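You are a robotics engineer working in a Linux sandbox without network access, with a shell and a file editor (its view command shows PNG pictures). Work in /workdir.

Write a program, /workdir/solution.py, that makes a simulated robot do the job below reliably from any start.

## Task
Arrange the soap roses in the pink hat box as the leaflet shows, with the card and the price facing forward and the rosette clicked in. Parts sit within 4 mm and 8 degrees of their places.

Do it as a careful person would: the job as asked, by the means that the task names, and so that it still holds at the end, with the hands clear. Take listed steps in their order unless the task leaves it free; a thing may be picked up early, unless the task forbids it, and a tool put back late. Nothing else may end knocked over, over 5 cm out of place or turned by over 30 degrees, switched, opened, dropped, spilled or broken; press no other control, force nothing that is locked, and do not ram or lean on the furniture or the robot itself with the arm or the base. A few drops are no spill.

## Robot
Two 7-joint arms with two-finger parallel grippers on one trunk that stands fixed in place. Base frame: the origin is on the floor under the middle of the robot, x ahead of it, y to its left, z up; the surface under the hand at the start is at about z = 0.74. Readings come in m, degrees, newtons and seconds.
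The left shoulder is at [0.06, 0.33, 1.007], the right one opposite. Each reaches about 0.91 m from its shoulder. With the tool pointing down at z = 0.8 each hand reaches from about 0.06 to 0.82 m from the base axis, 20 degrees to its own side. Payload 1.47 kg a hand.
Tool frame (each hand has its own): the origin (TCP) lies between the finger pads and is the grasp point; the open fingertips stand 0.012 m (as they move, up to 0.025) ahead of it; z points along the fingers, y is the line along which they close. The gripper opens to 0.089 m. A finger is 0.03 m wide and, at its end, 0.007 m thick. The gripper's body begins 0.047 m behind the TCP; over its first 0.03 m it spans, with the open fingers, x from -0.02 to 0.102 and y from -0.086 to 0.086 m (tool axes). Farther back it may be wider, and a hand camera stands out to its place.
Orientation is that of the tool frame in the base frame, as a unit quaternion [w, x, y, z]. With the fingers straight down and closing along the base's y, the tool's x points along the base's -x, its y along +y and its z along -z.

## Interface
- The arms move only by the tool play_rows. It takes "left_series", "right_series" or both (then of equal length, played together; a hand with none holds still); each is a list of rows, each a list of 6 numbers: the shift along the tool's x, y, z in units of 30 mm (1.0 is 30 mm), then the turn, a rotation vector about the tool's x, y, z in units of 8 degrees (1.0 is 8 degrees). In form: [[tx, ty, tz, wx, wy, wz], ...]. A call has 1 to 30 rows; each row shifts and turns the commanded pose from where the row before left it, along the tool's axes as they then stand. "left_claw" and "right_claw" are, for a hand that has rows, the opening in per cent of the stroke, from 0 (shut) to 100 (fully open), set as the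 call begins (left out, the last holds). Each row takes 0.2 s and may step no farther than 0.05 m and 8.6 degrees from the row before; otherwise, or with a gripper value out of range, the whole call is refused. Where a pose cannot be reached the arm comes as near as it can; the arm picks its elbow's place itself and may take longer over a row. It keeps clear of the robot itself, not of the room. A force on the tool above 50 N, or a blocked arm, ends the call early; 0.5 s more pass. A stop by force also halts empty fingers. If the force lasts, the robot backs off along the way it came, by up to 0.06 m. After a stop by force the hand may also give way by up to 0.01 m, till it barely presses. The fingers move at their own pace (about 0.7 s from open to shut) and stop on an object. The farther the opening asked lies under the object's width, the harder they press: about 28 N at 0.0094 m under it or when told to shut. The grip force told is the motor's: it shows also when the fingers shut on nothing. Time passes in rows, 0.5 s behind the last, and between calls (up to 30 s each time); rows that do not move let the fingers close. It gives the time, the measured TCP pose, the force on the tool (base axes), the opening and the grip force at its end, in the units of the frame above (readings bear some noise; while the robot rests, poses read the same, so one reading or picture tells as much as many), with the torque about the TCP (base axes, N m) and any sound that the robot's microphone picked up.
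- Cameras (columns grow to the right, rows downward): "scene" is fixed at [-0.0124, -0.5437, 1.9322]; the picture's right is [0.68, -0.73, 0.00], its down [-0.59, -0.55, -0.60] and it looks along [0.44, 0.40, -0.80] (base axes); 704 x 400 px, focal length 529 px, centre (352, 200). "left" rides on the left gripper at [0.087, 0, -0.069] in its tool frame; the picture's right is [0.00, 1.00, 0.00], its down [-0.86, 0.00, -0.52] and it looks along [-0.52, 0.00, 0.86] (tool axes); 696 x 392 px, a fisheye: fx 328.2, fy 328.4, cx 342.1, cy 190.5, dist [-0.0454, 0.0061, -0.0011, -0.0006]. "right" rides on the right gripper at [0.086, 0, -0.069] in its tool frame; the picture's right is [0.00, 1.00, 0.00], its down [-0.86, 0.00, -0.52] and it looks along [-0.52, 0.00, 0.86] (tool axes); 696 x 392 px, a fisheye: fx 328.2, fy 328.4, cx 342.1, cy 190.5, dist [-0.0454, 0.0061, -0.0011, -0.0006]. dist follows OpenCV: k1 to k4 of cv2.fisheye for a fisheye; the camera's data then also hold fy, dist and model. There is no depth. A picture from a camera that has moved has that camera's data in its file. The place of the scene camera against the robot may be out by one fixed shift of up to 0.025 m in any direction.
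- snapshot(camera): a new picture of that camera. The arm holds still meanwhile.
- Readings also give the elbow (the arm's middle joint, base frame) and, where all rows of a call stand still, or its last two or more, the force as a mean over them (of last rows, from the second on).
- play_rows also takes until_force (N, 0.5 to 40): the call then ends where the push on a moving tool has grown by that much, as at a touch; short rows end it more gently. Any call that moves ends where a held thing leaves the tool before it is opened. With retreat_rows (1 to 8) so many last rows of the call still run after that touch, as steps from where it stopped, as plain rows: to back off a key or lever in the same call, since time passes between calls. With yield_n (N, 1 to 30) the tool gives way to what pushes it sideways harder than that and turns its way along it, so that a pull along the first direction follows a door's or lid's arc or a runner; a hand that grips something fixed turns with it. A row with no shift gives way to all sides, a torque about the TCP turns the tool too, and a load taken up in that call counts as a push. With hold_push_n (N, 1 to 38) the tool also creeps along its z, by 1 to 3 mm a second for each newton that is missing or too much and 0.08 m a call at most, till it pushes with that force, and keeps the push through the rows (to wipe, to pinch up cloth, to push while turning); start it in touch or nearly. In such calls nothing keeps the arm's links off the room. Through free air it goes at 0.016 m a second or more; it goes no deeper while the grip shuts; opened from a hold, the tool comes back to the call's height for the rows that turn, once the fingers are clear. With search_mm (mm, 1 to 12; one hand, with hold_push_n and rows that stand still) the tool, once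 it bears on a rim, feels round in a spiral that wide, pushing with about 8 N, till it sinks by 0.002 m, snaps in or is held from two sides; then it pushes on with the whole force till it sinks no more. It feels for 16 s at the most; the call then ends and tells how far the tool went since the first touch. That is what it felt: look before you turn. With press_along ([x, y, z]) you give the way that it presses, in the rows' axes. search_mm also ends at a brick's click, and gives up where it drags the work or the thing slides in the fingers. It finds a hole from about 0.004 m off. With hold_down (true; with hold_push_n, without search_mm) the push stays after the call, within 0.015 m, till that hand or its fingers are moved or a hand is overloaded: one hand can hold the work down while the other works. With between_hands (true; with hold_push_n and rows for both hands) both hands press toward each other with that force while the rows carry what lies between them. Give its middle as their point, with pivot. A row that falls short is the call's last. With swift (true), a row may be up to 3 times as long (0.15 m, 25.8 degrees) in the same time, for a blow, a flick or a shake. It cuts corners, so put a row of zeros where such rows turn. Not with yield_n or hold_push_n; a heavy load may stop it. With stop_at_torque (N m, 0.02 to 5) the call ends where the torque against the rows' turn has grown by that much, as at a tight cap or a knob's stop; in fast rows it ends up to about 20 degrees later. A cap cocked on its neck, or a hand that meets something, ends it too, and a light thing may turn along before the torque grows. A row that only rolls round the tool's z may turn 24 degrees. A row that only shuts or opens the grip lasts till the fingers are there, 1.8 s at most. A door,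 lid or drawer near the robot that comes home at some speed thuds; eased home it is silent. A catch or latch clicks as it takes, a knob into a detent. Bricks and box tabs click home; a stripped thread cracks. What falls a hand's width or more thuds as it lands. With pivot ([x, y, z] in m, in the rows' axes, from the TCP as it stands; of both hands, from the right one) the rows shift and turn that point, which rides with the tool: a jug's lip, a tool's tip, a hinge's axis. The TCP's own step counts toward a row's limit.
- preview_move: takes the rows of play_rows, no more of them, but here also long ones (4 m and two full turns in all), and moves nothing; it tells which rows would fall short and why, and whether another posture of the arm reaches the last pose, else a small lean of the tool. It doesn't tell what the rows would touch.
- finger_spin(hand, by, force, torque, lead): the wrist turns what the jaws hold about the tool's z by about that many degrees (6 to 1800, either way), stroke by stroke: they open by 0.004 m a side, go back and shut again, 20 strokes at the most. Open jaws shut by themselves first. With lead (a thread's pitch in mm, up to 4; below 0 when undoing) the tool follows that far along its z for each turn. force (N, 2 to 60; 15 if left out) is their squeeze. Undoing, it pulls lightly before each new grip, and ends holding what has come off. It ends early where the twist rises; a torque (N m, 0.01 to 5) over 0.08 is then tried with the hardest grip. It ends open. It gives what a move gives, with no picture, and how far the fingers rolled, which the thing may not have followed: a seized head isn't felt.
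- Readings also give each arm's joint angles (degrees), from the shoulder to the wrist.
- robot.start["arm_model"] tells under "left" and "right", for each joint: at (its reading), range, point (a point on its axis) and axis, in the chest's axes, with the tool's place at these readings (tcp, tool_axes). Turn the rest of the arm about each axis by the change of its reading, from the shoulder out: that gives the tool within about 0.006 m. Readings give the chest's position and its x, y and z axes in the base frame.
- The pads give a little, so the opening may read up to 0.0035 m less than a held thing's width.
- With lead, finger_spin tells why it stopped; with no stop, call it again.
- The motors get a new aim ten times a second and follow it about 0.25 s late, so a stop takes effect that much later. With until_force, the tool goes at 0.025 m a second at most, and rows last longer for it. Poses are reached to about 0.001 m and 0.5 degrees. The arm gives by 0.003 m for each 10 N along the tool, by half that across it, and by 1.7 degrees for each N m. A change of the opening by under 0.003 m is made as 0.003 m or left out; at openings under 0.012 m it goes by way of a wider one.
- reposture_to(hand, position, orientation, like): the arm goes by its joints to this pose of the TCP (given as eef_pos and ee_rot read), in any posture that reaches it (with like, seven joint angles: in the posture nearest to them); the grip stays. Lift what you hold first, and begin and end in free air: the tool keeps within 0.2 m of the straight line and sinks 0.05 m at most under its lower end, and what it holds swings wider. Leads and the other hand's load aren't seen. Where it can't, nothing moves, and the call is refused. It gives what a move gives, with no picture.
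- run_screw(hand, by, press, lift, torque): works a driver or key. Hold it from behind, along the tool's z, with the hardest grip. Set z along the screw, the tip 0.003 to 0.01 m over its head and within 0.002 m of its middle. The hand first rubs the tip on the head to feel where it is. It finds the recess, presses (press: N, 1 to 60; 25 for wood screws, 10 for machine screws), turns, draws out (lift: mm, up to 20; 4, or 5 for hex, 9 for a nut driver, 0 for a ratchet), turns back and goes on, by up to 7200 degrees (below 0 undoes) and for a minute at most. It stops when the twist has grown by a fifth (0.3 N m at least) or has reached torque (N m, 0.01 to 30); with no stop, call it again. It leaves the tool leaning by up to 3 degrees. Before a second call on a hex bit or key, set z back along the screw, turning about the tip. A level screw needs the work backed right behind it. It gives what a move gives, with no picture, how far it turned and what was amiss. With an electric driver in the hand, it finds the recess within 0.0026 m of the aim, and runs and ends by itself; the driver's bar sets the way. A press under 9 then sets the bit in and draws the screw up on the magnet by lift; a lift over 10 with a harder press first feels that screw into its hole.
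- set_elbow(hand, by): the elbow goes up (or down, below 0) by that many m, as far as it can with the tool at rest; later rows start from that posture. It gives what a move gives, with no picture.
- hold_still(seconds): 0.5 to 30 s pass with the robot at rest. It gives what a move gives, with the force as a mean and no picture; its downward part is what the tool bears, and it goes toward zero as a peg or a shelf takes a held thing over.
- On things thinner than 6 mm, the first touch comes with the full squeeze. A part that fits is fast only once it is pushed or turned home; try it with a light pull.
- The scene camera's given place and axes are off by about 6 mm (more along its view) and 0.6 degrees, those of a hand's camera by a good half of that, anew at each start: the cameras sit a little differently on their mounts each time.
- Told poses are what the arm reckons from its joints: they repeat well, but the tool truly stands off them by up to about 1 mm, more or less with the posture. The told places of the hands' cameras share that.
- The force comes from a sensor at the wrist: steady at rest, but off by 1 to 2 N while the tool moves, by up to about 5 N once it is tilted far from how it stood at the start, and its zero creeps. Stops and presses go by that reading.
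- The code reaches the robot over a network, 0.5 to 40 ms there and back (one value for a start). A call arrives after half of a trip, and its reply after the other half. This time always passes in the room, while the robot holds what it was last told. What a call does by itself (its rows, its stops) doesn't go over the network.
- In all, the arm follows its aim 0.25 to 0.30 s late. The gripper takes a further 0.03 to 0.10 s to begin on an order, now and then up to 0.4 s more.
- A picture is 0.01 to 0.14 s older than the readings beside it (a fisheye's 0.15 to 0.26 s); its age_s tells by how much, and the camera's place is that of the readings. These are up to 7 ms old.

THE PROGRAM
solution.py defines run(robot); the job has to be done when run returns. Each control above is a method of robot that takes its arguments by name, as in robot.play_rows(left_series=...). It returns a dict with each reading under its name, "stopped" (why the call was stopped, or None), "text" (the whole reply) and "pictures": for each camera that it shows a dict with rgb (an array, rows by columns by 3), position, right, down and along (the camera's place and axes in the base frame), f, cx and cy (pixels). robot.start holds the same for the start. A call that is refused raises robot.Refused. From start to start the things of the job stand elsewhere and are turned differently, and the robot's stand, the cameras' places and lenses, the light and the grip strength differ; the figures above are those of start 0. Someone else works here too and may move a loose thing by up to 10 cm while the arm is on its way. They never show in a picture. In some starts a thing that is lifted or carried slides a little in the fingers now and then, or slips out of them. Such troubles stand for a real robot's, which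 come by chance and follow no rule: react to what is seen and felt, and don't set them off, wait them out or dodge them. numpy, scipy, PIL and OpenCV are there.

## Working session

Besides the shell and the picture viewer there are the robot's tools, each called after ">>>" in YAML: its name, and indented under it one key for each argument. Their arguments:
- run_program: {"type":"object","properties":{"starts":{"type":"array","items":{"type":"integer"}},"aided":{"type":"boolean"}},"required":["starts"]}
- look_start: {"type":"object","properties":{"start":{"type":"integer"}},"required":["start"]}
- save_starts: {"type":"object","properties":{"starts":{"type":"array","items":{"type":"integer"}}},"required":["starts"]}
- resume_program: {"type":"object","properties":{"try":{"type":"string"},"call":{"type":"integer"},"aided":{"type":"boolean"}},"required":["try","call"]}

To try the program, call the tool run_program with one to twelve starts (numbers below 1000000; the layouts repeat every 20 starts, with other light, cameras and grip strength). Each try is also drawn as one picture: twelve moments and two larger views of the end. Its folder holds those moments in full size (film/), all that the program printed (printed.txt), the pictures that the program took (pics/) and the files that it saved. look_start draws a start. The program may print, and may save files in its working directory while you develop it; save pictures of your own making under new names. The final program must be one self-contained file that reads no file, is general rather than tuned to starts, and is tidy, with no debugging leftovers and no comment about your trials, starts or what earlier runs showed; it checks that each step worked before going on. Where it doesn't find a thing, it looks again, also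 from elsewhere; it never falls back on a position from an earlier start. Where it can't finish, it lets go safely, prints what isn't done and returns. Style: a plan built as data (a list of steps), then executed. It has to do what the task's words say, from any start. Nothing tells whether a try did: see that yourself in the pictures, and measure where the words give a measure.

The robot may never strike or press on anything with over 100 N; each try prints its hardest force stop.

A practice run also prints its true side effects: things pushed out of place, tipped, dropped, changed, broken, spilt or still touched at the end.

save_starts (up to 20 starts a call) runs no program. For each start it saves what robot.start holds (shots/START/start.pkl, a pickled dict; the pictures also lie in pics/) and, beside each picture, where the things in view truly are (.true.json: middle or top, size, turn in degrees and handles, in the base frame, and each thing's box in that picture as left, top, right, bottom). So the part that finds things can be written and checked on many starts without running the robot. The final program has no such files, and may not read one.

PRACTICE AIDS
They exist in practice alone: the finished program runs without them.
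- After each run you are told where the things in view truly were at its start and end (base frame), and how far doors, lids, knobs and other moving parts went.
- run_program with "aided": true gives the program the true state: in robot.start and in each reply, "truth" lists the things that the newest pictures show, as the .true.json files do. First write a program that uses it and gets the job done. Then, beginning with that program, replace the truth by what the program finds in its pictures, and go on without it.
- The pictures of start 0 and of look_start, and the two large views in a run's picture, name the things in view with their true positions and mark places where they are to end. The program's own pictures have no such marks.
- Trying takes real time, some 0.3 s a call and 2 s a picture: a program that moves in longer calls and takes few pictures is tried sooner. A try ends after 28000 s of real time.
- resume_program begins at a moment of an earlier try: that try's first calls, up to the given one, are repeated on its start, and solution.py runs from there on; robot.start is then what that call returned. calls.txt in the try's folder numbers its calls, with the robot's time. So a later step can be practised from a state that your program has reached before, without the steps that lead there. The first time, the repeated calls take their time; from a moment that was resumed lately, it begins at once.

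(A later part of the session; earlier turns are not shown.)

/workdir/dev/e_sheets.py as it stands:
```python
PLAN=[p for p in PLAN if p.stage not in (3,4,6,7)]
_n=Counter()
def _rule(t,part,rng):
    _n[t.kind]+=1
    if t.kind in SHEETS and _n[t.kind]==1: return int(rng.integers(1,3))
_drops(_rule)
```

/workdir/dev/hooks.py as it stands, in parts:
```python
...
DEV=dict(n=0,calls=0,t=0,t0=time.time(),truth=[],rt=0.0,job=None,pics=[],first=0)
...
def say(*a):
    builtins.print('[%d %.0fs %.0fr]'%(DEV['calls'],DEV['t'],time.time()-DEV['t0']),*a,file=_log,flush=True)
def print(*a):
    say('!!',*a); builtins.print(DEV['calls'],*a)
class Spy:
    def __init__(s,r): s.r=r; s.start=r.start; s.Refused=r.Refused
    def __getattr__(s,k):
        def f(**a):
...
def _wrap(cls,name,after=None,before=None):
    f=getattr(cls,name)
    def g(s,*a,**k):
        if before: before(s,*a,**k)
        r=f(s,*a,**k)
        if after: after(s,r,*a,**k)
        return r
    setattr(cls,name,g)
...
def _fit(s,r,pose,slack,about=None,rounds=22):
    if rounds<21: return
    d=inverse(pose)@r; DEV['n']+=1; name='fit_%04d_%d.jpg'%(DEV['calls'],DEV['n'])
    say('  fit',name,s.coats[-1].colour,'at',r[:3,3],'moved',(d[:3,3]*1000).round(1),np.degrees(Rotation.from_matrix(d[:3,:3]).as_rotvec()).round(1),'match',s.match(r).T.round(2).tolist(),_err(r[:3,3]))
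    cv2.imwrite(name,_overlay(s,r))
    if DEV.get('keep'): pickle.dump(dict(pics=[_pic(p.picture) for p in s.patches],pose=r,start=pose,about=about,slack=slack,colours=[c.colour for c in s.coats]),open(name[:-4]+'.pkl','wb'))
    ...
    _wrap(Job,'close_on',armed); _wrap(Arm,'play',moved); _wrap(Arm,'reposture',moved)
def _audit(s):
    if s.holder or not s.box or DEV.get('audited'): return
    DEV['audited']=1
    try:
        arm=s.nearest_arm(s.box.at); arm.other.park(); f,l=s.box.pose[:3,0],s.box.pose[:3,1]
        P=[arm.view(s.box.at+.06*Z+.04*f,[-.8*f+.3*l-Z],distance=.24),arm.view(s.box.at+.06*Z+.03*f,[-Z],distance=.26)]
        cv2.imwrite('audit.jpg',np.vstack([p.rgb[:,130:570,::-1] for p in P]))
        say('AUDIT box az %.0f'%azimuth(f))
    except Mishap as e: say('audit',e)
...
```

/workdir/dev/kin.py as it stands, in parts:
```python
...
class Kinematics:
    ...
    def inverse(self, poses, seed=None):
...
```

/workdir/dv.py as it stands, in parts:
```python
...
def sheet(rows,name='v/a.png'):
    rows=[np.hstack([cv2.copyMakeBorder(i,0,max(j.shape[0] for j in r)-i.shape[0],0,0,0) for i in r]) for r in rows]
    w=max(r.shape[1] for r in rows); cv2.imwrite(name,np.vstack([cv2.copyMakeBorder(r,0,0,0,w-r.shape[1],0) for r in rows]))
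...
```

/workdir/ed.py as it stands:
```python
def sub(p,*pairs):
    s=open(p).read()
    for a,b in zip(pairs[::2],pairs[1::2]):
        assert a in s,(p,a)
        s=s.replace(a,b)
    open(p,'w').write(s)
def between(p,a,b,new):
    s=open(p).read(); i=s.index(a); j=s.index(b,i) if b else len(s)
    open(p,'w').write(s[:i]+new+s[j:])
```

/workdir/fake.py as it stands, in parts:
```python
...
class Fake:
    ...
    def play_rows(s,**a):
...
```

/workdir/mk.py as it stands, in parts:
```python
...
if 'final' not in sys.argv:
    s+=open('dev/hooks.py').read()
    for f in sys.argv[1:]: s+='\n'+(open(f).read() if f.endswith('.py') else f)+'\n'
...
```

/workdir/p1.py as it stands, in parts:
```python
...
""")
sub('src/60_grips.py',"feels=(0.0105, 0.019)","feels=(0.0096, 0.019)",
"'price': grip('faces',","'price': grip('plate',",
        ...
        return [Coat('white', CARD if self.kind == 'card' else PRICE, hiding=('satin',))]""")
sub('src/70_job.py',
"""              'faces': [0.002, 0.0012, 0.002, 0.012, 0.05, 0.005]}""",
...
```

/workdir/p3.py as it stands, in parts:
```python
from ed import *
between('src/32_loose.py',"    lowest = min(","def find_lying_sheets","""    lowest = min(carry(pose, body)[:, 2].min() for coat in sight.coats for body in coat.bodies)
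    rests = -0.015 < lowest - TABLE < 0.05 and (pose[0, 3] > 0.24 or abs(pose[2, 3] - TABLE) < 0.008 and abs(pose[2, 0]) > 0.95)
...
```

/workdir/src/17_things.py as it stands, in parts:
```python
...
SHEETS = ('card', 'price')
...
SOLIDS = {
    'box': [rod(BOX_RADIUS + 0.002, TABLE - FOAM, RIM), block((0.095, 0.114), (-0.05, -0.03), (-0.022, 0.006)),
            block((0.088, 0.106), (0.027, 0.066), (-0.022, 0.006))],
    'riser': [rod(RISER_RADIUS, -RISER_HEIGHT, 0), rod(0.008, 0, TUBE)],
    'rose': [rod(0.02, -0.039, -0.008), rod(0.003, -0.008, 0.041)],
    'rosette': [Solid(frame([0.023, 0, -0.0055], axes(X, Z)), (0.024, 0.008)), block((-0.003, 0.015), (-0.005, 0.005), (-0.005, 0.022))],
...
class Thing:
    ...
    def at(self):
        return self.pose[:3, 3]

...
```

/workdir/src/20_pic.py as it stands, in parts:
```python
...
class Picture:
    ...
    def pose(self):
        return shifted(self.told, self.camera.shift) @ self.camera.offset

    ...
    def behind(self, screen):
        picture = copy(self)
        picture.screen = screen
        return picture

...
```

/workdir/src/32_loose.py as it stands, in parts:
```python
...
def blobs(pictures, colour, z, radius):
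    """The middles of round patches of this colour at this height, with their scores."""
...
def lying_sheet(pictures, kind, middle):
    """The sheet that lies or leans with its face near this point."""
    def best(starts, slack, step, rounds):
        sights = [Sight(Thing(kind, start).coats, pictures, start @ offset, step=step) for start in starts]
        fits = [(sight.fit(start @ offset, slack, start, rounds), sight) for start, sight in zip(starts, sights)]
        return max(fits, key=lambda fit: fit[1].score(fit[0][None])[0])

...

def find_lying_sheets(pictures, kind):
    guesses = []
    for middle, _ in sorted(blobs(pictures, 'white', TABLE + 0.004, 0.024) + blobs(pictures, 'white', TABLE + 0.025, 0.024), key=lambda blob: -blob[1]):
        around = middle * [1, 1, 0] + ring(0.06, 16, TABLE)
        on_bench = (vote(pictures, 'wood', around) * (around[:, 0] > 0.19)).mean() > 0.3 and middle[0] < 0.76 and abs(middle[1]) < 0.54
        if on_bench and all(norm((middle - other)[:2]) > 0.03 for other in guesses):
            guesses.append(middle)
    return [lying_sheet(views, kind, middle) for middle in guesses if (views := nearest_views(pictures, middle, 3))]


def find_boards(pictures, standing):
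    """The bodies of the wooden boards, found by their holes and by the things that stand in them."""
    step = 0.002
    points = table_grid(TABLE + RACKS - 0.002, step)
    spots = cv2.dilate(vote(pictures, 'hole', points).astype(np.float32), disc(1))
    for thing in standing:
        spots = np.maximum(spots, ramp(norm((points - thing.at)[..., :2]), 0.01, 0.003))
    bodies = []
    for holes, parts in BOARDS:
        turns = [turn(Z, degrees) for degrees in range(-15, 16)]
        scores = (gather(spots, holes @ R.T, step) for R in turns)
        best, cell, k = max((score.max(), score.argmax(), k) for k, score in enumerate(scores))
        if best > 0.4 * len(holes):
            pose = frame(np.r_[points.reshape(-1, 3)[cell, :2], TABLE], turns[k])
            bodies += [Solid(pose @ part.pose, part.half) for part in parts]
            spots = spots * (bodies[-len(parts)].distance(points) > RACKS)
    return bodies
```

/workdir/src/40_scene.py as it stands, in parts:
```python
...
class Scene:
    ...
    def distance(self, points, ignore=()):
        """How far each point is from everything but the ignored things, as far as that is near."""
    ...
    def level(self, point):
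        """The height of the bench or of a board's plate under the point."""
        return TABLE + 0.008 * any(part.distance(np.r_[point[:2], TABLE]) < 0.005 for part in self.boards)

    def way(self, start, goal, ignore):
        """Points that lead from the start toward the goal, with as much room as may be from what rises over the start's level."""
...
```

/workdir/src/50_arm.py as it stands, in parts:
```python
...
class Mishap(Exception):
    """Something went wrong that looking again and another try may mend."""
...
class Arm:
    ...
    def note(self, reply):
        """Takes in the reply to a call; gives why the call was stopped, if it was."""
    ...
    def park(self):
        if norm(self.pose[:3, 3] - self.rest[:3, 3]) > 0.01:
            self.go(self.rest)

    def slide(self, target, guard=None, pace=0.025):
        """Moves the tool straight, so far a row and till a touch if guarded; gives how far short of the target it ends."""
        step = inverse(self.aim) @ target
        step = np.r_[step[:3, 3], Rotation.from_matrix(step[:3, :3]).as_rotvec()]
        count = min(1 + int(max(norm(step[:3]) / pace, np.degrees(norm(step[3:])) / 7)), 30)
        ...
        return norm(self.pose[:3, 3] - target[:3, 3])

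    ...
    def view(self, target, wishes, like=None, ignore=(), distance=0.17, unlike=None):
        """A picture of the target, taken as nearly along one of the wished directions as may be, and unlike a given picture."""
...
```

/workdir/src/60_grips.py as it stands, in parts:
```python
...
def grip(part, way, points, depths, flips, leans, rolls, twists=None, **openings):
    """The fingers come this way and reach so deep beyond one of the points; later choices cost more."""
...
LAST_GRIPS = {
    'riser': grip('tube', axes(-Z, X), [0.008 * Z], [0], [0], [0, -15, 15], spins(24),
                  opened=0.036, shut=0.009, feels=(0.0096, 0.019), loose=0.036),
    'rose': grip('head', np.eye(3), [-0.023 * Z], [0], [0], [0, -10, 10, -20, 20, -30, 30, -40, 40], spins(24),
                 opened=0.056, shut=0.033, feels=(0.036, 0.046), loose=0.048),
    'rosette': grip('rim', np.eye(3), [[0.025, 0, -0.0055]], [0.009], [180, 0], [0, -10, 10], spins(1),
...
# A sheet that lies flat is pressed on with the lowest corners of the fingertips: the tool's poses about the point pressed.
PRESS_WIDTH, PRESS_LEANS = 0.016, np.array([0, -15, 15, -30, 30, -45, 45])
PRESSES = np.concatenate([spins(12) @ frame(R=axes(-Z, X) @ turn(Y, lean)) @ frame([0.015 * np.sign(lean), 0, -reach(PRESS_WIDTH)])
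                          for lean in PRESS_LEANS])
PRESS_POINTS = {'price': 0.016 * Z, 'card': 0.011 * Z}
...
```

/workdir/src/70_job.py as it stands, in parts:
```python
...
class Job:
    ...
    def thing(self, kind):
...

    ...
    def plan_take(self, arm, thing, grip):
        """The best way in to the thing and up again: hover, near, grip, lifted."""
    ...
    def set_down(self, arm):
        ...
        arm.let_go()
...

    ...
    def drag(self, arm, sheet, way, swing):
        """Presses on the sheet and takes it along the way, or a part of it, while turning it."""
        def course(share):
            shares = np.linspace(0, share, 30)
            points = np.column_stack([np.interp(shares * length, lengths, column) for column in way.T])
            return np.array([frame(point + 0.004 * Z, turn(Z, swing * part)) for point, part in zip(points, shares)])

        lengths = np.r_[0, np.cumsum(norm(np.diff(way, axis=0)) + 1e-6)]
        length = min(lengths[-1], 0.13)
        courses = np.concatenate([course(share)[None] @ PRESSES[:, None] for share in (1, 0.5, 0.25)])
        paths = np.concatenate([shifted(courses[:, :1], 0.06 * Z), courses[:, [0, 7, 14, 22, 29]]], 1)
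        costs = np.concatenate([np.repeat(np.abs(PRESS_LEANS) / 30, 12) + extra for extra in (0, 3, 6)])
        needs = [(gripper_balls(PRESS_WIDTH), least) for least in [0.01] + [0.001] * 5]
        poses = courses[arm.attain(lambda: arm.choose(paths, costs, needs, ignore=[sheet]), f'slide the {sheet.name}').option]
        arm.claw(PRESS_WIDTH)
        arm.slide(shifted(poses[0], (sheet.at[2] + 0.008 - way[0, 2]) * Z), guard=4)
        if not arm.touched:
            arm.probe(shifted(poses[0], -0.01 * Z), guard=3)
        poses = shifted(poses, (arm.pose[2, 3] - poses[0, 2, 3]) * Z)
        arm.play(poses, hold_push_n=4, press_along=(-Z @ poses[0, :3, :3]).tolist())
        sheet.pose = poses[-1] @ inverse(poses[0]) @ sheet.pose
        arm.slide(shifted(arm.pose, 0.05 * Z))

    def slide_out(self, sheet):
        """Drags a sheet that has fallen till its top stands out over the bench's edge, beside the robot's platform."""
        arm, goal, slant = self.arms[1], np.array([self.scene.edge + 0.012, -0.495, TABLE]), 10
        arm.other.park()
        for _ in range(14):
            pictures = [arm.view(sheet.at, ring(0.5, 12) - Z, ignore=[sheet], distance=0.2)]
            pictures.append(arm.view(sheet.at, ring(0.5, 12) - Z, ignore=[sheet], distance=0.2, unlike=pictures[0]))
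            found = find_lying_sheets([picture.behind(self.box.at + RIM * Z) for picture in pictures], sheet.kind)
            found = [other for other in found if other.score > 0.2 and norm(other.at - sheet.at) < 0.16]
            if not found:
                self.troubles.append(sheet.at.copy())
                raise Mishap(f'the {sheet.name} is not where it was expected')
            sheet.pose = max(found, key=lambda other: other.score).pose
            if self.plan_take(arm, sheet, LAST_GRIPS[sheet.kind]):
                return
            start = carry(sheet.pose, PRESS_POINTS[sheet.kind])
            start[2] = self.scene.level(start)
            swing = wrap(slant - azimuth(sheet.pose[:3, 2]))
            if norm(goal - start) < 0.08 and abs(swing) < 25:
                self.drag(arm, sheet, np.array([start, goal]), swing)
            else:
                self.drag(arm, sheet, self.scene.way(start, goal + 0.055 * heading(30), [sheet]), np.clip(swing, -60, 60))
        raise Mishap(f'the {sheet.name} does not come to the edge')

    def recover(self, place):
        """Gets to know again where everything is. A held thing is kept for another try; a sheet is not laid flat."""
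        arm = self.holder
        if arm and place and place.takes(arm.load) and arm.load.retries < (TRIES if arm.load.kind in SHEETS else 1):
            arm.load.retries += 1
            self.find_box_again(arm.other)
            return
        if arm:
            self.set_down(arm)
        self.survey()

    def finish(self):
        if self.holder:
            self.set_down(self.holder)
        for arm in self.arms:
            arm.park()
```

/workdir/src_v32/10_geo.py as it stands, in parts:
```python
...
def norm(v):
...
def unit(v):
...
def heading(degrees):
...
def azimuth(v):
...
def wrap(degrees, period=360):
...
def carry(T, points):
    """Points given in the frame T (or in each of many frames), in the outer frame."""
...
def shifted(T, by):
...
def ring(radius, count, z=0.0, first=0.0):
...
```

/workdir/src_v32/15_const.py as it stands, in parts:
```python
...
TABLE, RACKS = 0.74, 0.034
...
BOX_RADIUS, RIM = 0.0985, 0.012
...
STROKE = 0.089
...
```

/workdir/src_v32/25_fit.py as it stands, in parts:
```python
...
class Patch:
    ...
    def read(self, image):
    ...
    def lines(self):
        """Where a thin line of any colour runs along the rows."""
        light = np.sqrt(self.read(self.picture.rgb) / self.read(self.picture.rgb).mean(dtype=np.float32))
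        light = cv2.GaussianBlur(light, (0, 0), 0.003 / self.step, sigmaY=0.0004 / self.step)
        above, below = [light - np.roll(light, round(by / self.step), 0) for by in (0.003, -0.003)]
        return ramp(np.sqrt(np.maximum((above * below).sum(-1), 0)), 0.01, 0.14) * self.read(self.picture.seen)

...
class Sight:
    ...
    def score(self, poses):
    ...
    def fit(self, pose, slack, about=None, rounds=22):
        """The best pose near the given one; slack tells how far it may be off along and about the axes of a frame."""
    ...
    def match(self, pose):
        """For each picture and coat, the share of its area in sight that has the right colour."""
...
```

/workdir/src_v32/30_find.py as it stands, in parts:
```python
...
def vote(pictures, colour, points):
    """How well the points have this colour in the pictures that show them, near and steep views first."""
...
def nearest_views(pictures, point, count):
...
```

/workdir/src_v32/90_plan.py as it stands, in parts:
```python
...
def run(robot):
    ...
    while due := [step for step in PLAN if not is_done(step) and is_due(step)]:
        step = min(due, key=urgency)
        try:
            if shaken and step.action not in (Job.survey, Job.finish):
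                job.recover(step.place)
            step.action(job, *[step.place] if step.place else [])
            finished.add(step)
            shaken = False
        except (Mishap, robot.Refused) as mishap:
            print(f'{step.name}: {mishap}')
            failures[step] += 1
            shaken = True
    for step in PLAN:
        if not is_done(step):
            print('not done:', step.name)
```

```bash
cd /workdir; cat ed.py; python - <<'E'
from ed import sub
sub('src/32_loose.py',"return max(fits, key=lambda fit: fit[1].score(fit[0][None])[0])","return max(fits, key=lambda fit: fit[1].match(fit[0]).mean())")
sub('src/25_fit.py',"self.read(self.picture.rgb).mean(dtype=np.float32))","(self.read(self.picture.rgb).mean(dtype=np.float32) + 1))")
E
python t32.py | cut -c1-60; cat t28.py
```

```text
def sub(p,*pairs):
    s=open(p).read()
    for a,b in zip(pairs[::2],pairs[1::2]):
        assert a in s,(p,a)
        s=s.replace(a,b)
    open(p,'w').write(s)
def between(p,a,b,new):
    s=open(p).read(); i=s.index(a); j=s.index(b,i) if b else len(s)
    open(p,'w').write(s[:i]+new+s[j:])
(418, 423) -155 -155 [ 0.724 -0.097  0.747] 0.53 0.6s [(-155
(436, 440) -155 -153 [ 0.716 -0.095  0.746] 0.00 0.6s [(-153
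(450, 453) -155 -154 [ 0.656 -0.092  0.746] 0.60 0.6s [(-154
(553, 557) -154 -154 [ 0.62  -0.096  0.745] 0.60 0.6s [(-154
(568, 571) -154 -152 [ 0.609 -0.095  0.759] 0.59 0.6s [(-150
(582, 585) -154 -153 [ 0.593 -0.096  0.748] 0.51 0.6s [(-153
(594, 597) -152 -152 [ 0.582 -0.095  0.747] 0.59 0.6s [(-153
(607, 610) -152 -153 [ 0.575 -0.09   0.747] 0.42 0.6s [(-152
(618, 621) -152 -154 [ 0.568 -0.088  0.746] 0.60 0.6s [(-154
(630, 633) -152 -153 [ 0.564 -0.089  0.745] 0.59 0.6s [(-153
(643, 646) -166 -167 [ 0.469 -0.087  0.742] 0.60 0.6s [(-166
(654, 658) -111 -111 [ 0.388 -0.15   0.741] 0.60 0.6s [(-111
(668, 671) -49 -49 [ 0.315 -0.266  0.742] 0.60 0.6s [(-50, a
(679, 682) -20 -19 [ 0.281 -0.319  0.742] 0.60 0.6s [(-19, a
(694, 697) -77 -77 [ 0.26  -0.442  0.741] 0.38 0.6s [(-77, a
(705, 708) -102 -102 [ 0.248 -0.469  0.743] 0.48 0.6s [(-103
(803, 806) -106 -107 [ 0.24  -0.469  0.742] 0.46 0.6s [(-109
(816, 819) -76 -76 [ 0.249 -0.458  0.741] 0.38 0.6s [(-78, a
(831, 834) -85 -84 [ 0.243 -0.471  0.742] 0.60 0.6s [(-86, a
(843, 846) -88 -87 [ 0.241 -0.472  0.743] 0.60 0.6s [(-89, a
from t10 import *
import time
rows=[]
for run,k,kind,top in (('026_start79',1,'price',.822),('032_start111',-1,'card',.86),('032_start107',-1,'price',.822)):
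    P=surveys(run)[k]; t=time.time()
    b=[float(v) for v in re.findall(r'TRACK True \[\s*(\S+)\s+(\S+)',open(f'runs/{run}/log.txt').read())[0 if k==1 else -1]]; P=[p.behind(np.r_[b,top]) for p in P]
    F=sorted(find_lying_sheets(P,kind),key=lambda t:-t.score); print(run,len(F),'%.1fs'%(time.time()-t))
    for f in F[:4]: print('  ',f.at.round(4),'az %.0f tilt %.0f'%(azimuth(f.pose[:3,2]),angle(f.pose[:3,0],Z)),'%.2f'%f.score)
    f=F[0]; S=Sight(f.coats,nearest_views(P,f.at,3),f.pose); print(S.match(f.pose).T); rows.append([cv2.resize(i,(190,190)) for i in overlay(S,f.pose)])
sheet(rows)
```

```bash
cd /workdir; python - <<'E'
from ed import sub,between
between('src/32_loose.py','def find_lying_sheets','def find_boards','''def find_lying_sheets(pictures, kind, near=None):
    guesses = []
    for middle, _ in sorted(blobs(pictures, 'white', TABLE + 0.004, 0.024) + blobs(pictures, 'white', TABLE + 0.025, 0.024), key=lambda blob: -blob[1]):
        around = middle * [1, 1, 0] + ring(0.06, 16, TABLE)
        on_bench = (vote(pictures, 'wood', around) * (around[:, 0] > 0.19)).mean() > 0.3 and 0.17 < middle[0] < 0.76 and abs(middle[1]) < 0.54
        if on_bench and (near is None or norm(middle - near) < 0.16) and all(norm((middle - other)[:2]) > 0.03 for other in guesses):
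            guesses.append(middle)
    return [lying_sheet(views, kind, middle) for middle in guesses if (views := nearest_views(pictures, middle, 3))]


''')
sub('src/60_grips.py',"PRESS_WIDTH, PRESS_LEANS = 0.016,","PRESS_WIDTH, PRESS_LEANS = 0.02,")
sub('src/70_job.py','''        costs = np.concatenate([np.repeat(np.abs(PRESS_LEANS) / 30, 12) + extra for extra in (0, 3, 6)])
''','''        tips = carry(inverse(sheet.pose), way[0] + (PRESS_WIDTH / 2 + 0.005) * np.array([1, -1])[:, None, None] * PRESSES[:, :3, 1])
        costs = np.repeat(np.abs(PRESS_LEANS) / 30, 12) + 800 * SOLIDS[sheet.kind][0].distance(tips * [0, 1, 1]).max(0)
        costs = np.concatenate([costs + extra for extra in (0, 3, 6)])
''')
between('src/70_job.py','    def slide_out','    def recover','''    def slide_out(self, sheet):
        """Drags a sheet that has fallen till its top stands out over the bench's edge, beside the robot's platform."""
        arm, goal, slant = self.arms[1], np.array([self.scene.edge + 0.012, -0.495, TABLE]), 10
        arm.other.park()
        for _ in range(12):
            pictures = [arm.view(sheet.at, ring(0.5, 12) - Z, ignore=[sheet], distance=0.2)]
            pictures.append(arm.view(sheet.at, ring(0.5, 12) - Z, ignore=[sheet], distance=0.2, unlike=pictures[0]))
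            found = find_lying_sheets([picture.behind(self.box.at + RIM * Z) for picture in pictures], sheet.kind, sheet.at)
            if not any(other.score > 0.2 for other in found):
                self.troubles.append(sheet.at.copy())
                raise Mishap(f'the {sheet.name} is not where it was expected')
            sheet.pose = max(found, key=lambda other: other.score).pose
            if self.plan_take(arm, sheet, LAST_GRIPS[sheet.kind]):
                return
            start = carry(sheet.pose, PRESS_POINTS[sheet.kind])
            start[2] = self.scene.level(start)
            swing, near = wrap(slant - azimuth(sheet.pose[:3, 2])), norm(goal - start) < 0.09
            if near and abs(swing) < 25:
                self.drag(arm, sheet, np.array([start, goal]), swing)
            else:
                # A sheet turns only while it travels.
                halt = goal + (0.18 * heading(60) if near else 0.055 * heading(30))
                self.drag(arm, sheet, self.scene.way(start, halt, [sheet]), np.clip(swing, -70, 70))
        raise Mishap(f'the {sheet.name} does not come to the edge')

''')
sub('src/70_job.py','''        if self.holder:
            self.set_down(self.holder)
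        for arm in self.arms:
            arm.park()
''','''        if self.holder:
            self.set_down(self.holder)
        for arm in self.arms:
            arm.park()
''')
E
cat src/10_geo.py | sed -n 1,100p; cat fake.py
```

```text
import itertools
from collections import Counter
from contextlib import contextmanager, suppress
from copy import copy
from dataclasses import dataclass, replace
from functools import cache, cached_property

import cv2
import numpy as np
from numpy.linalg import inv as inverse
from scipy import ndimage
from scipy.optimize import least_squares
from scipy.spatial.distance import cdist
from scipy.spatial.transform import Rotation

X, Y, Z = np.eye(3)


# ---------------------------------------------------------------- geometry

def norm(v):
    return np.linalg.norm(v, axis=-1)


def unit(v):
    v = np.asarray(v, float)
    return v / (norm(v)[..., None] + 1e-12)


def heading(degrees):
    a = np.radians(degrees)
    return np.stack([np.cos(a), np.sin(a), np.zeros_like(a)], -1)


def azimuth(v):
    return np.degrees(np.arctan2(v[..., 1], v[..., 0]))


def wrap(degrees, period=360):
    return (degrees + period / 2) % period - period / 2


def angle(a, b):
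    return np.degrees(np.arccos(np.clip((unit(a) * unit(b)).sum(-1), -1, 1)))


def turn(axis, degrees):
    return Rotation.from_rotvec(unit(axis) * np.radians(degrees)).as_matrix()


def axes(z, x):
    """The rotation with this z axis whose x axis is nearest to the given one."""
    z = unit(z)
    x = unit(x - z * (z @ x))
    return np.column_stack([x, np.cross(z, x), z])


def frame(p=(0, 0, 0), R=np.eye(3)):
    T = np.eye(4)
    T[:3, :3], T[:3, 3] = R, p
    return T


def carry(T, points):
    """Points given in the frame T (or in each of many frames), in the outer frame."""
    points = np.asarray(points, float)
    if T.ndim == 2:
        return points @ T[:3, :3].T + T[:3, 3]
    return points @ np.swapaxes(T[:, :3, :3], 1, 2) + T[:, None, :3, 3]


def shifted(T, by):
    T = T.copy()
    T[..., :3, 3] += by
    return T


def nudged(T, x):
    """T shifted by x[:3] and turned by the rotation vector x[3:], both in its own axes."""
    return T @ frame(x[:3], Rotation.from_rotvec(x[3:6]).as_matrix())


def apart(A, B):
    """The angle in degrees between two frames, or between each of many."""
    return np.degrees(np.arccos(np.clip(((A[..., :3, :3] * B[..., :3, :3]).sum((-1, -2)) - 1) / 2, -1, 1)))


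def spins(count):
    return np.array([frame(R=turn(Z, 360 * k / count)) for k in range(count)])


def ring(radius, count, z=0.0, first=0.0):
    return radius * heading(first + np.arange(count) * 360 / count) + z * Z


def sphere(count):
    """Directions spread evenly all round."""
    z = np.linspace(-1, 1, count + 2)[1:-1]
    return np.sqrt(1 - z ** 2)[:, None] * heading(137.508 * np.arange(count)) + z[:, None] * Z

"""Offline kinematic dry run of the planner on logged surveys."""
from dv import *
import sys,time,traceback
exec(src())
class Fake:
    class Refused(Exception): pass
    def __init__(s,start):
        s.start=start; s.st={k:v for k,v in start.items() if k.startswith(('left_','right_'))}; s.n=0; s.swings=0
        s.K={h:Kinematics(start['arm_model'][h],np.array(start['chest position'])) for h in ('left','right')}
    def T(s,h):
        w,*v=s.st[h+'_ee_rot']; return frame(s.st[h+'_eef_pos'],Rotation.from_quat([*v,w]).as_matrix())
    def put(s,h,T,q):
        x,y,z,w=Rotation.from_matrix(T[:3,:3]).as_quat(); s.st.update({h+'_eef_pos':T[:3,3],h+'_ee_rot':[w,x,y,z],h+'_joint angles':np.degrees(q)})
    def reply(s): s.n+=1; return dict(s.st,stopped=None,heard='snap')
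    def reposture_to(s,hand,position,orientation,like):
        w,*v=orientation; s.put(hand,frame(position,Rotation.from_quat([*v,w]).as_matrix()),np.radians(like)); s.swings+=1; return s.reply()
    def hold_still(s,seconds): return s.reply()
    def play_rows(s,**a):
        for h in ('left','right'):
            if h+'_series' in a:
                T=s.T(h); q=np.radians(s.st[h+'_joint angles']); assert len(a[h+'_series'])<=30
                for r in np.array(a[h+'_series'],float):
                    T=nudged(T,np.r_[r[:3]*.03,np.radians(r[3:]*8)]); qq,ok=s.K[h].follow(T[None],q[None],steps=8); q=qq[0]
                s.short=getattr(s,'short',0)+(not ok[0])
                s.put(h,T,q)
                if h+'_claw' in a:
                    w=a[h+'_claw']/100*STROKE; s.st[h+'_grip_width']=s.felt if s.felt and w<s.felt else w
        return s.reply()
    felt=0
def setup(s):
    L,P,box,ris=calibrated(s,globals(),('survey',))
    robot=Fake(L['start']); job=Job(robot,[st.place for st in PLAN if st.place])
    job.box=Thing('box',box); job.scene.things=[job.box]; job.take_stock(P,.2); job.scene.learn_heights(P)
    return robot,job,P
def dry(s,verbose=False):
    robot,job,P=setup(s); t0=time.time()
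    import types
    def look(self): robot.reply(); robot.reply(); return types.SimpleNamespace(eye=carry(self.pose,CAMERA[:3,3]))
    Arm.look=look
    ins=job.inspect; sep=[]
    def inspect(arm,sw):
        r=ins(arm,sw); d=[p.eye-arm.load.at for p in r]
        if len(r)>1: sep.append(round(abs(wrap(azimuth(d[0])-azimuth(d[1])))))
        else: sep.append((round(azimuth(d[0])),round(90-angle(d[0],Z))))
        return r
    job.inspect=inspect
    job.measure_box=lambda *a:(job.box.pose,0,0)
    job.locate=job.orient=job.align=job.verify=job.track_box=lambda *a,**k:5
    co=job.close_on
    def close_on(arm,thing,grip,*a,**k):
        robot.felt=np.mean(grip.feels)
        try: return co(arm,thing,grip,*a,**k)
        finally: robot.felt=0
    job.close_on=close_on
    pt=job.plan_transfer; out=[]
    def plan_transfer(place,things):
        r=pt(place,things)
        out.append('NONE' if r is None else '%s%s%s:%.1f'%(r.arm.name[0],r.grip.part[0].upper(),'D'*(r.grip.sits is None and not r.thing.upright)+'T'*(r.grip.sits is not None and r.grip.opened>.03),r.cost)); return r
    job.plan_transfer=plan_transfer
    for a in job.arms: robot.put(a.name,a.rest,a.kinematics.solve(a.rest)[0][0]); a.read(robot.reply()); a.aim=a.pose
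    if abs(wrap(180-azimuth(job.box.pose[:3,0])))>40 and 'turn' not in sys.argv: job.move_box(frame(job.box.at,turn(Z,180)))
    for st in PLAN[1:]:
        try: st.action(job,*[st.place] if st.place else [])
        except Mishap as e:
            print('  ',s,st.name,e,[ (t.at.round(2),t.pose[:3,2].round(1)) for t in job.scene.things if st.place and not t.place and (t.kind,t.colour)==(st.place.kind,st.place.colour)][:2])
            for arm in job.arms:
                if arm.load and arm.load in job.scene.things: job.scene.things.remove(arm.load)
                arm.load=None
                robot.put(arm.name,arm.rest,arm.kinematics.solve(arm.rest)[0][0]); arm.read(robot.reply()); arm.aim=arm.pose
    print(s,' '.join(out),'calls',robot.n,'short',getattr(robot,'short',0),'swings',robot.swings,'sep',*sep,'%.0fs'%(time.time()-t0),flush=True)
    return job
if __name__=='__main__':
    for s in map(int,filter(str.isdigit,sys.argv[1:])): dry(s)
```

```bash
cd /workdir; python - <<'E'
from ed import sub,between
sub('src/90_plan.py',"""        except (Mishap, robot.Refused) as mishap:
""","""        except Exception as mishap:
""")
sub('dev/hooks.py',"""    say('!!',*a); builtins.print(DEV['calls'],*a)
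""","""    say('!!',*a); builtins.print(DEV['calls'],*a)
    import sys
    if sys.exc_info()[0] and not issubclass(sys.exc_info()[0],Mishap): say('!! CRASH',traceback.format_exc())
""",
"""    if rounds<21: return
""","""    if rounds<21: return
""",
"""def _audit(s):""","""def _fumbles(rule):
    \"\"\"rule(thing, grip part, random) -> None or the shift after the lift at which it is dropped\"\"\"
    st=dict(rng=None)
    def lifted(s,r,arm,thing,grip,move):
        st['rng']=st['rng'] or np.random.default_rng(DEV.get('seed',0)+int(arm.robot.start['pictures']['left']['f']*100))
        by=rule(s,thing,grip.part,st['rng'])
        if by is None: return
        arm.slide(shifted(arm.aim,by)); say('DROP',thing.name,thing.at); w=arm.asked
        arm.robot.play_rows(**{arm.name+'_series':[[0]*6],arm.name+'_claw':100*grip.loose/STROKE+15})
        arm.note(arm.robot.play_rows(**{arm.name+'_series':[[0]*6],arm.name+'_claw':100*w/STROKE}))
    _wrap(Job,'pick_up',lifted)
def _audit(s):""")
open('dev/e_sheets.py','w').write('''PLAN=[p for p in PLAN if p.stage not in (3,4,6,7)]
_n=Counter()
def _rule(job,t,part,rng):
    _n[t.kind]+=1
    if t.kind in SHEETS and _n[t.kind]==1: return unit((job.box.at-t.at)*[1,1,0]+rng.normal(0,.1,3)*[1,1,0])*rng.uniform(.01,.06)+rng.uniform(0,.04)*Z
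_fumbles(_rule)
TRIES=3
''')
E
grep -n "_wrap(Sight" dev/hooks.py; cat lg.sh; (time python fake.py 21) 2>&1 | tail -5 & (python fake.py 38 2>&1 | tail -3); wait; python mk.py "DEV['keep']=1" dev/e_sheets.py
```

```text
62:_wrap(Sight,'fit',_fit)
#!/bin/bash
# lg.sh run start [from] [to]
grep -v "^   [a-z]" runs/$1_start$2/log.txt | awk -v a=${3:-0} -v b=${4:-99999} '{n=substr($1,2)+0; if ($1 !~ /^\[/ || (n>=a && n<=b)) print}' | sed -e 's/stopped in row [0-9]* (\([a-z]*\) hand): the force on the tool changed.*got/touch/' -e 's/np.float64//g; s/array//g; s/  */ /g' | cut -c1-250
  File "<string>", line 510, in shade
  File "<string>", line 510, in <lambda>
AttributeError: 'types.SimpleNamespace' object has no attribute 'map'
AttributeError: 'types.SimpleNamespace' object has no attribute 'map'

real	0m31.873s
user	0m28.886s
sys	0m0.232s
2352 lines
```

```bash
cd /workdir; python - <<'E'
from ed import sub
sub('fake.py',"    Arm.look=look\n","""    Arm.look=look
    real=Sight
    globals()['Sight']=lambda *a,**k: types.SimpleNamespace(match=lambda p:np.ones(1))
""","    return job\nif","    globals()['Sight']=real\n    return job\nif")
E
(python fake.py 21 2>&1 | tail -5) & (python fake.py 38 2>&1 | tail -3); wait; cat t20.py
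```

```text
21 rT:0.4 lP:2.4 rP:0.7 lH:0.8 lH:0.7 lH:1.8 rS:2.0 rS:2.3 rS:4.2 rS:2.0 lS:3.0 lS:3.2 rS:2.2 lH:0.5 lH:0.6 lH:0.3 lS:1.9 lS:2.9 rF:1.1 calls 813 short 0 swings 347 sep 60 90 90 89 90 60 60 90 60 60 60 60 89 90 59 59 60 90 59s
38 lT:0.5 lP:5.4 rP:0.7 lH:1.6 lH:1.5 lH:3.1 rS:2.2 lS:2.2 rS:2.2 rS:2.1 rS:2.0 rS:2.3 lS:2.0 lH:0.9 lS:2.5 rS:2.2 rS:2.4 lS:2.4 rF:0.9 calls 867 short 0 swings 388 sep 60 90 90 89 90 89 89 60 60 60 60 60 59 59 90 61 91 90 63s
from t10 import *
class R: start=log(20)['start']
def mkjob(box,skip=(),riser=0):
    job=Job(R,[s.place for s in PLAN if s.place]); job.box=Thing('box',box); job.scene.things=[job.box]
    job.scene.things.append(Thing('riser',box@ON_KEY.pose@frame(R=turn(Z,riser)),place=ON_KEY))
    for p in job.places[1:]:
        if p not in skip: job.scene.things.append(Thing(p.kind,job.seat_of(p),p.colour,place=p))
    return job
if __name__=='__main__':
    import time
    P=surveys('026_start79')[-1]
    job=mkjob(frame([0.6251,0.0525,.81],turn(Z,177.7)),[IN_POCKET,IN_TUBE]+IN_RISER[:2]+IN_RISER[3:],0); t=time.time()
    print(job.track_box(sorted(P,key=lambda p:norm(p.eye-job.box.at))[:4]),job.box.at,azimuth(job.box.pose[:3,0]),time.time()-t)
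    P=surveys('026_start77')[-1]
    job=mkjob(frame([0.632,0.026,.81],turn(Z,167)),[IN_FOAM[9],IN_TUBE,IN_RISER[0]])
    print(job.track_box(sorted(P,key=lambda p:norm(p.eye-job.box.at))[:4]),job.box.at,azimuth(job.box.pose[:3,0]))
    print(job.take_stock(P),[(t.name,t.at,t.pose[:3,2],t.score) for t in job.scene.things if not t.place])
    job.scene.learn_heights(P)
    job.scene.things=[t for t in job.scene.things if t.place or t.colour!='cream']
    t=Thing('rose',frame([0.524,0.033,0.753],axes(heading(113)*.966-.259*Z,Z)),'cream'); 
    for u in (heading(113),heading(-67)):
        t.pose=frame([0.524,0.033,0.753],axes(u*.966-.259*Z,Z)); job.scene.things.append(t)
        r=job.plan_transfer(IN_FOAM[9],[t]); print(r and (r.arm.name,r.grip.part,r.cost,r.move.poses[2][:3,2]))
        job.scene.things.pop()
    for s in range(20,40):
        L,P,box,ris=calibrated(s,globals(),('survey',)); out=[]
        job=Job(R,[s.place for s in PLAN if s.place]); job.box=Thing('box',box); job.scene.things=[job.box]
        for d,a in (([.06,-.05,0],25),([-.03,.08,0],-28)):
            job.box.pose=frame(box[:3,3]+d,turn(Z,a)@box[:3,:3]); ok=job.track_box(sorted(P,key=lambda p:norm(p.eye-job.box.at))[:4]); out.append((ok,round(norm(job.box.at-box[:3,3])*1000),round(apart(job.box.pose,box))))
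        job.box.pose=box; print(s,out,job.take_stock(P),'%.2f'%min(t.score for t in job.scene.things if t.score))
```

>>> run_program:
  starts: [104,105,109]
  aided: true

```text
start 104: the program ran to its end; ended at 1087 s after 718 calls; force stops 0; side effects: none; picture: runs/037_start104/film.png
truly, at the start (base frame, m): pink hat box middle [0.581, 0.042, 0.781], turned -86.0 degrees; green foam riser middle [0.393, -0.289, 0.769], turned -125.0 degrees; pink soap rose middle [0.404, -0.097, 0.759], turned -28.0 degrees; cream soap rose middle [0.324, 0.141, 0.759], turned -83.0 degrees; pink soap rose middle [0.644, 0.438, 0.759], turned 170.0 degrees; cream soap rose middle [0.5, 0.342, 0.789], turned -90.0 degrees; pink soap rose middle [0.41, 0.073, 0.759], turned -8.0 degrees; cream soap rose middle [0.556, 0.441, 0.759], turned -180.0 degrees; pink soap rose middle [0.792, 0.318, 0.759], turned 154.0 degrees; cream soap rose middle [0.632, 0.206, 0.789], turned -90.0 degrees; pink soap rose middle [0.632, -0.146, 0.767], turned 125.0 degrees; cream soap rose middle [0.633, 0.341, 0.789], turned -90.0 degrees; red soap rose middle [0.748, 0.429, 0.759], turned -50.0 degrees; red soap rose middle [0.565, 0.341, 0.789], turned -90.0 degrees; red soap rose middle [0.314, 0.24, 0.759], turned 75.0 degrees; red soap rose middle [0.459, 0.444, 0.759], turned -73.0 degrees
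truly, at the end (base frame, m): pink hat box middle [0.581, 0.042, 0.781], turned -86.0 degrees; green foam riser middle [0.588, 0.043, 0.839], turned -86.0 degrees; pink soap rose middle [0.404, -0.097, 0.759], turned -28.0 degrees; cream soap rose middle [0.324, 0.141, 0.759], turned -83.0 degrees; pink soap rose middle [0.644, 0.438, 0.759], turned 170.0 degrees; cream soap rose middle [0.5, 0.342, 0.789], turned -90.0 degrees; pink soap rose middle [0.41, 0.073, 0.759], turned -8.0 degrees; cream soap rose middle [0.556, 0.441, 0.759], turned -180.0 degrees; pink soap rose middle [0.792, 0.318, 0.759], turned 154.0 degrees; cream soap rose middle [0.632, 0.206, 0.789], turned -90.0 degrees; pink soap rose middle [0.632, -0.146, 0.767], turned 125.0 degrees; cream soap rose middle [0.633, 0.341, 0.789], turned -90.0 degrees; red soap rose middle [0.748, 0.429, 0.759], turned -50.0 degrees; red soap rose middle [0.565, 0.341, 0.789], turned -90.0 degrees; red soap rose middle [0.314, 0.24, 0.759], turned 75.0 degrees; red soap rose middle [0.459, 0.444, 0.759], turned -73.0 degrees
142 price in its pocket: the price slipped out of the fingers
247 price in its pocket: the price is not where it was expected
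345 price in its pocket: the price is not where it was expected
442 card in the tube: the card slipped out of the fingers
538 card in the tube: the card is not where it was expected
634 card in the tube: the card is not where it was expected
718 not done: price in its pocket
718 not done: card in the tube
718 end: sim 1087 s, real 1194 s, of it robot 825 s, 340 MB

start 105: the program ran to its end; ended at 1212 s after 788 calls; force stops 0; side effects: none; picture: runs/037_start105/film.png
truly, at the start (base frame, m): pink hat box middle [0.574, -0.02, 0.781], turned -91.0 degrees; green foam riser middle [0.624, -0.232, 0.777], turned 5.0 degrees; pink soap rose middle [0.767, -0.277, 0.759], turned 60.0 degrees; cream soap rose middle [0.352, -0.11, 0.759], turned -72.0 degrees; pink soap rose middle [0.699, 0.224, 0.789], turned -90.0 degrees; cream soap rose middle [0.661, 0.385, 0.759], turned 103.0 degrees; pink soap rose middle [0.771, 0.371, 0.759], turned 113.0 degrees; cream soap rose middle [0.437, 0.285, 0.753], turned 78.0 degrees; pink soap rose middle [0.56, 0.372, 0.759], turned 86.0 degrees; cream soap rose middle [0.391, -0.02, 0.759], turned -146.0 degrees; pink soap rose middle [0.809, -0.404, 0.759], turned -32.0 degrees; cream soap rose middle [0.633, 0.292, 0.789], turned -90.0 degrees; red soap rose middle [0.441, 0.412, 0.759], turned 140.0 degrees; red soap rose middle [0.78, 0.28, 0.759], turned 30.0 degrees; red soap rose middle [0.325, 0.112, 0.759], turned -25.0 degrees; red soap rose middle [0.38, 0.219, 0.759], turned -134.0 degrees
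truly, at the end (base frame, m): pink hat box middle [0.574, -0.02, 0.781], turned -91.0 degrees; green foam riser middle [0.581, -0.019, 0.839], turned 54.0 degrees; pink soap rose middle [0.767, -0.277, 0.759], turned 60.0 degrees; cream soap rose middle [0.352, -0.11, 0.759], turned -72.0 degrees; pink soap rose middle [0.699, 0.224, 0.789], turned -90.0 degrees; cream soap rose middle [0.661, 0.385, 0.759], turned 103.0 degrees; pink soap rose middle [0.771, 0.371, 0.759], turned 113.0 degrees; cream soap rose middle [0.437, 0.285, 0.753], turned 78.0 degrees; pink soap rose middle [0.56, 0.372, 0.759], turned 86.0 degrees; cream soap rose middle [0.391, -0.02, 0.759], turned -146.0 degrees; pink soap rose middle [0.809, -0.404, 0.759], turned -32.0 degrees; cream soap rose middle [0.633, 0.292, 0.789], turned -90.0 degrees; red soap rose middle [0.441, 0.412, 0.759], turned 140.0 degrees; red soap rose middle [0.78, 0.28, 0.759], turned 30.0 degrees; red soap rose middle [0.325, 0.112, 0.759], turned -25.0 degrees; red soap rose middle [0.38, 0.219, 0.759], turned -134.0 degrees
140 price in its pocket: the price slipped out of the fingers
316 price in its pocket: the right hand has no room to grip the price
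412 price in its pocket: the right hand has no room to grip the price
509 card in the tube: the card slipped out of the fingers
605 card in the tube: the card is not where it was expected
701 card in the tube: the card is not where it was expected
788 not done: price in its pocket
788 not done: card in the tube
788 end: sim 1212 s, real 1251 s, of it robot 922 s, 337 MB

start 109: the program ran to its end; ended at 1813 s after 1022 calls; force stops 0; side effects: none; picture: runs/037_start109/film.png
truly, at the start (base frame, m): pink hat box middle [0.593, -0.02, 0.781], turned -85.0 degrees; green foam riser middle [0.449, -0.206, 0.776], turned -76.0 degrees; pink soap rose middle [0.522, -0.428, 0.759], turned 126.0 degrees; cream soap rose middle [0.5, 0.225, 0.789], turned -90.0 degrees; pink soap rose middle [0.783, 0.375, 0.759], turned 73.0 degrees; cream soap rose middle [0.439, 0.357, 0.753], turned 94.0 degrees; pink soap rose middle [0.377, -0.012, 0.759], turned -143.0 degrees; cream soap rose middle [0.556, 0.393, 0.756], turned 58.0 degrees; pink soap rose middle [0.802, 0.212, 0.759], turned 37.0 degrees; cream soap rose middle [0.632, 0.156, 0.789], turned -90.0 degrees; pink soap rose middle [0.826, -0.372, 0.759], turned -113.0 degrees; cream soap rose middle [0.686, 0.384, 0.759], turned -8.0 degrees; red soap rose middle [0.39, 0.079, 0.759], turned 133.0 degrees; red soap rose middle [0.397, 0.246, 0.759], turned 18.0 degrees; red soap rose middle [0.412, -0.106, 0.759], turned 90.0 degrees; red soap rose middle [0.701, 0.157, 0.789], turned -90.0 degrees
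truly, at the end (base frame, m): pink hat box middle [0.593, -0.02, 0.781], turned -85.0 degrees; green foam riser middle [0.6, -0.02, 0.839], turned -13.0 degrees; pink soap rose middle [0.496, -0.438, 0.753], turned 108.0 degrees; cream soap rose middle [0.5, 0.225, 0.789], turned -90.0 degrees; cream soap rose middle [0.439, 0.357, 0.753], turned 94.0 degrees; pink soap rose middle [0.377, -0.012, 0.759], turned -143.0 degrees; cream soap rose middle [0.556, 0.393, 0.756], turned 58.0 degrees; pink soap rose middle [0.802, 0.212, 0.759], turned 37.0 degrees; cream soap rose middle [0.632, 0.156, 0.789], turned -90.0 degrees; pink soap rose middle [0.826, -0.372, 0.759], turned -113.0 degrees; cream soap rose middle [0.686, 0.384, 0.759], turned -8.0 degrees; red soap rose middle [0.39, 0.079, 0.759], turned 133.0 degrees; red soap rose middle [0.397, 0.246, 0.759], turned 18.0 degrees; red soap rose middle [0.412, -0.106, 0.759], turned 90.0 degrees; red soap rose middle [0.701, 0.157, 0.789], turned -90.0 degrees; red soap rose middle [0.694, -0.387, 0.759], turned -88.0 degrees
146 price in its pocket: the price slipped out of the fingers
312 price in its pocket: the price is not where it was expected
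444 price in its pocket: the price is not where it was expected
542 card in the tube: the card slipped out of the fingers
679 card in the tube: the card is not where it was expected
935 card in the tube: the card does not come to the edge
1022 not done: price in its pocket
1022 not done: card in the tube
1022 end: sim 1813 s, real 1827 s, of it robot 1396 s, 326 MB
```

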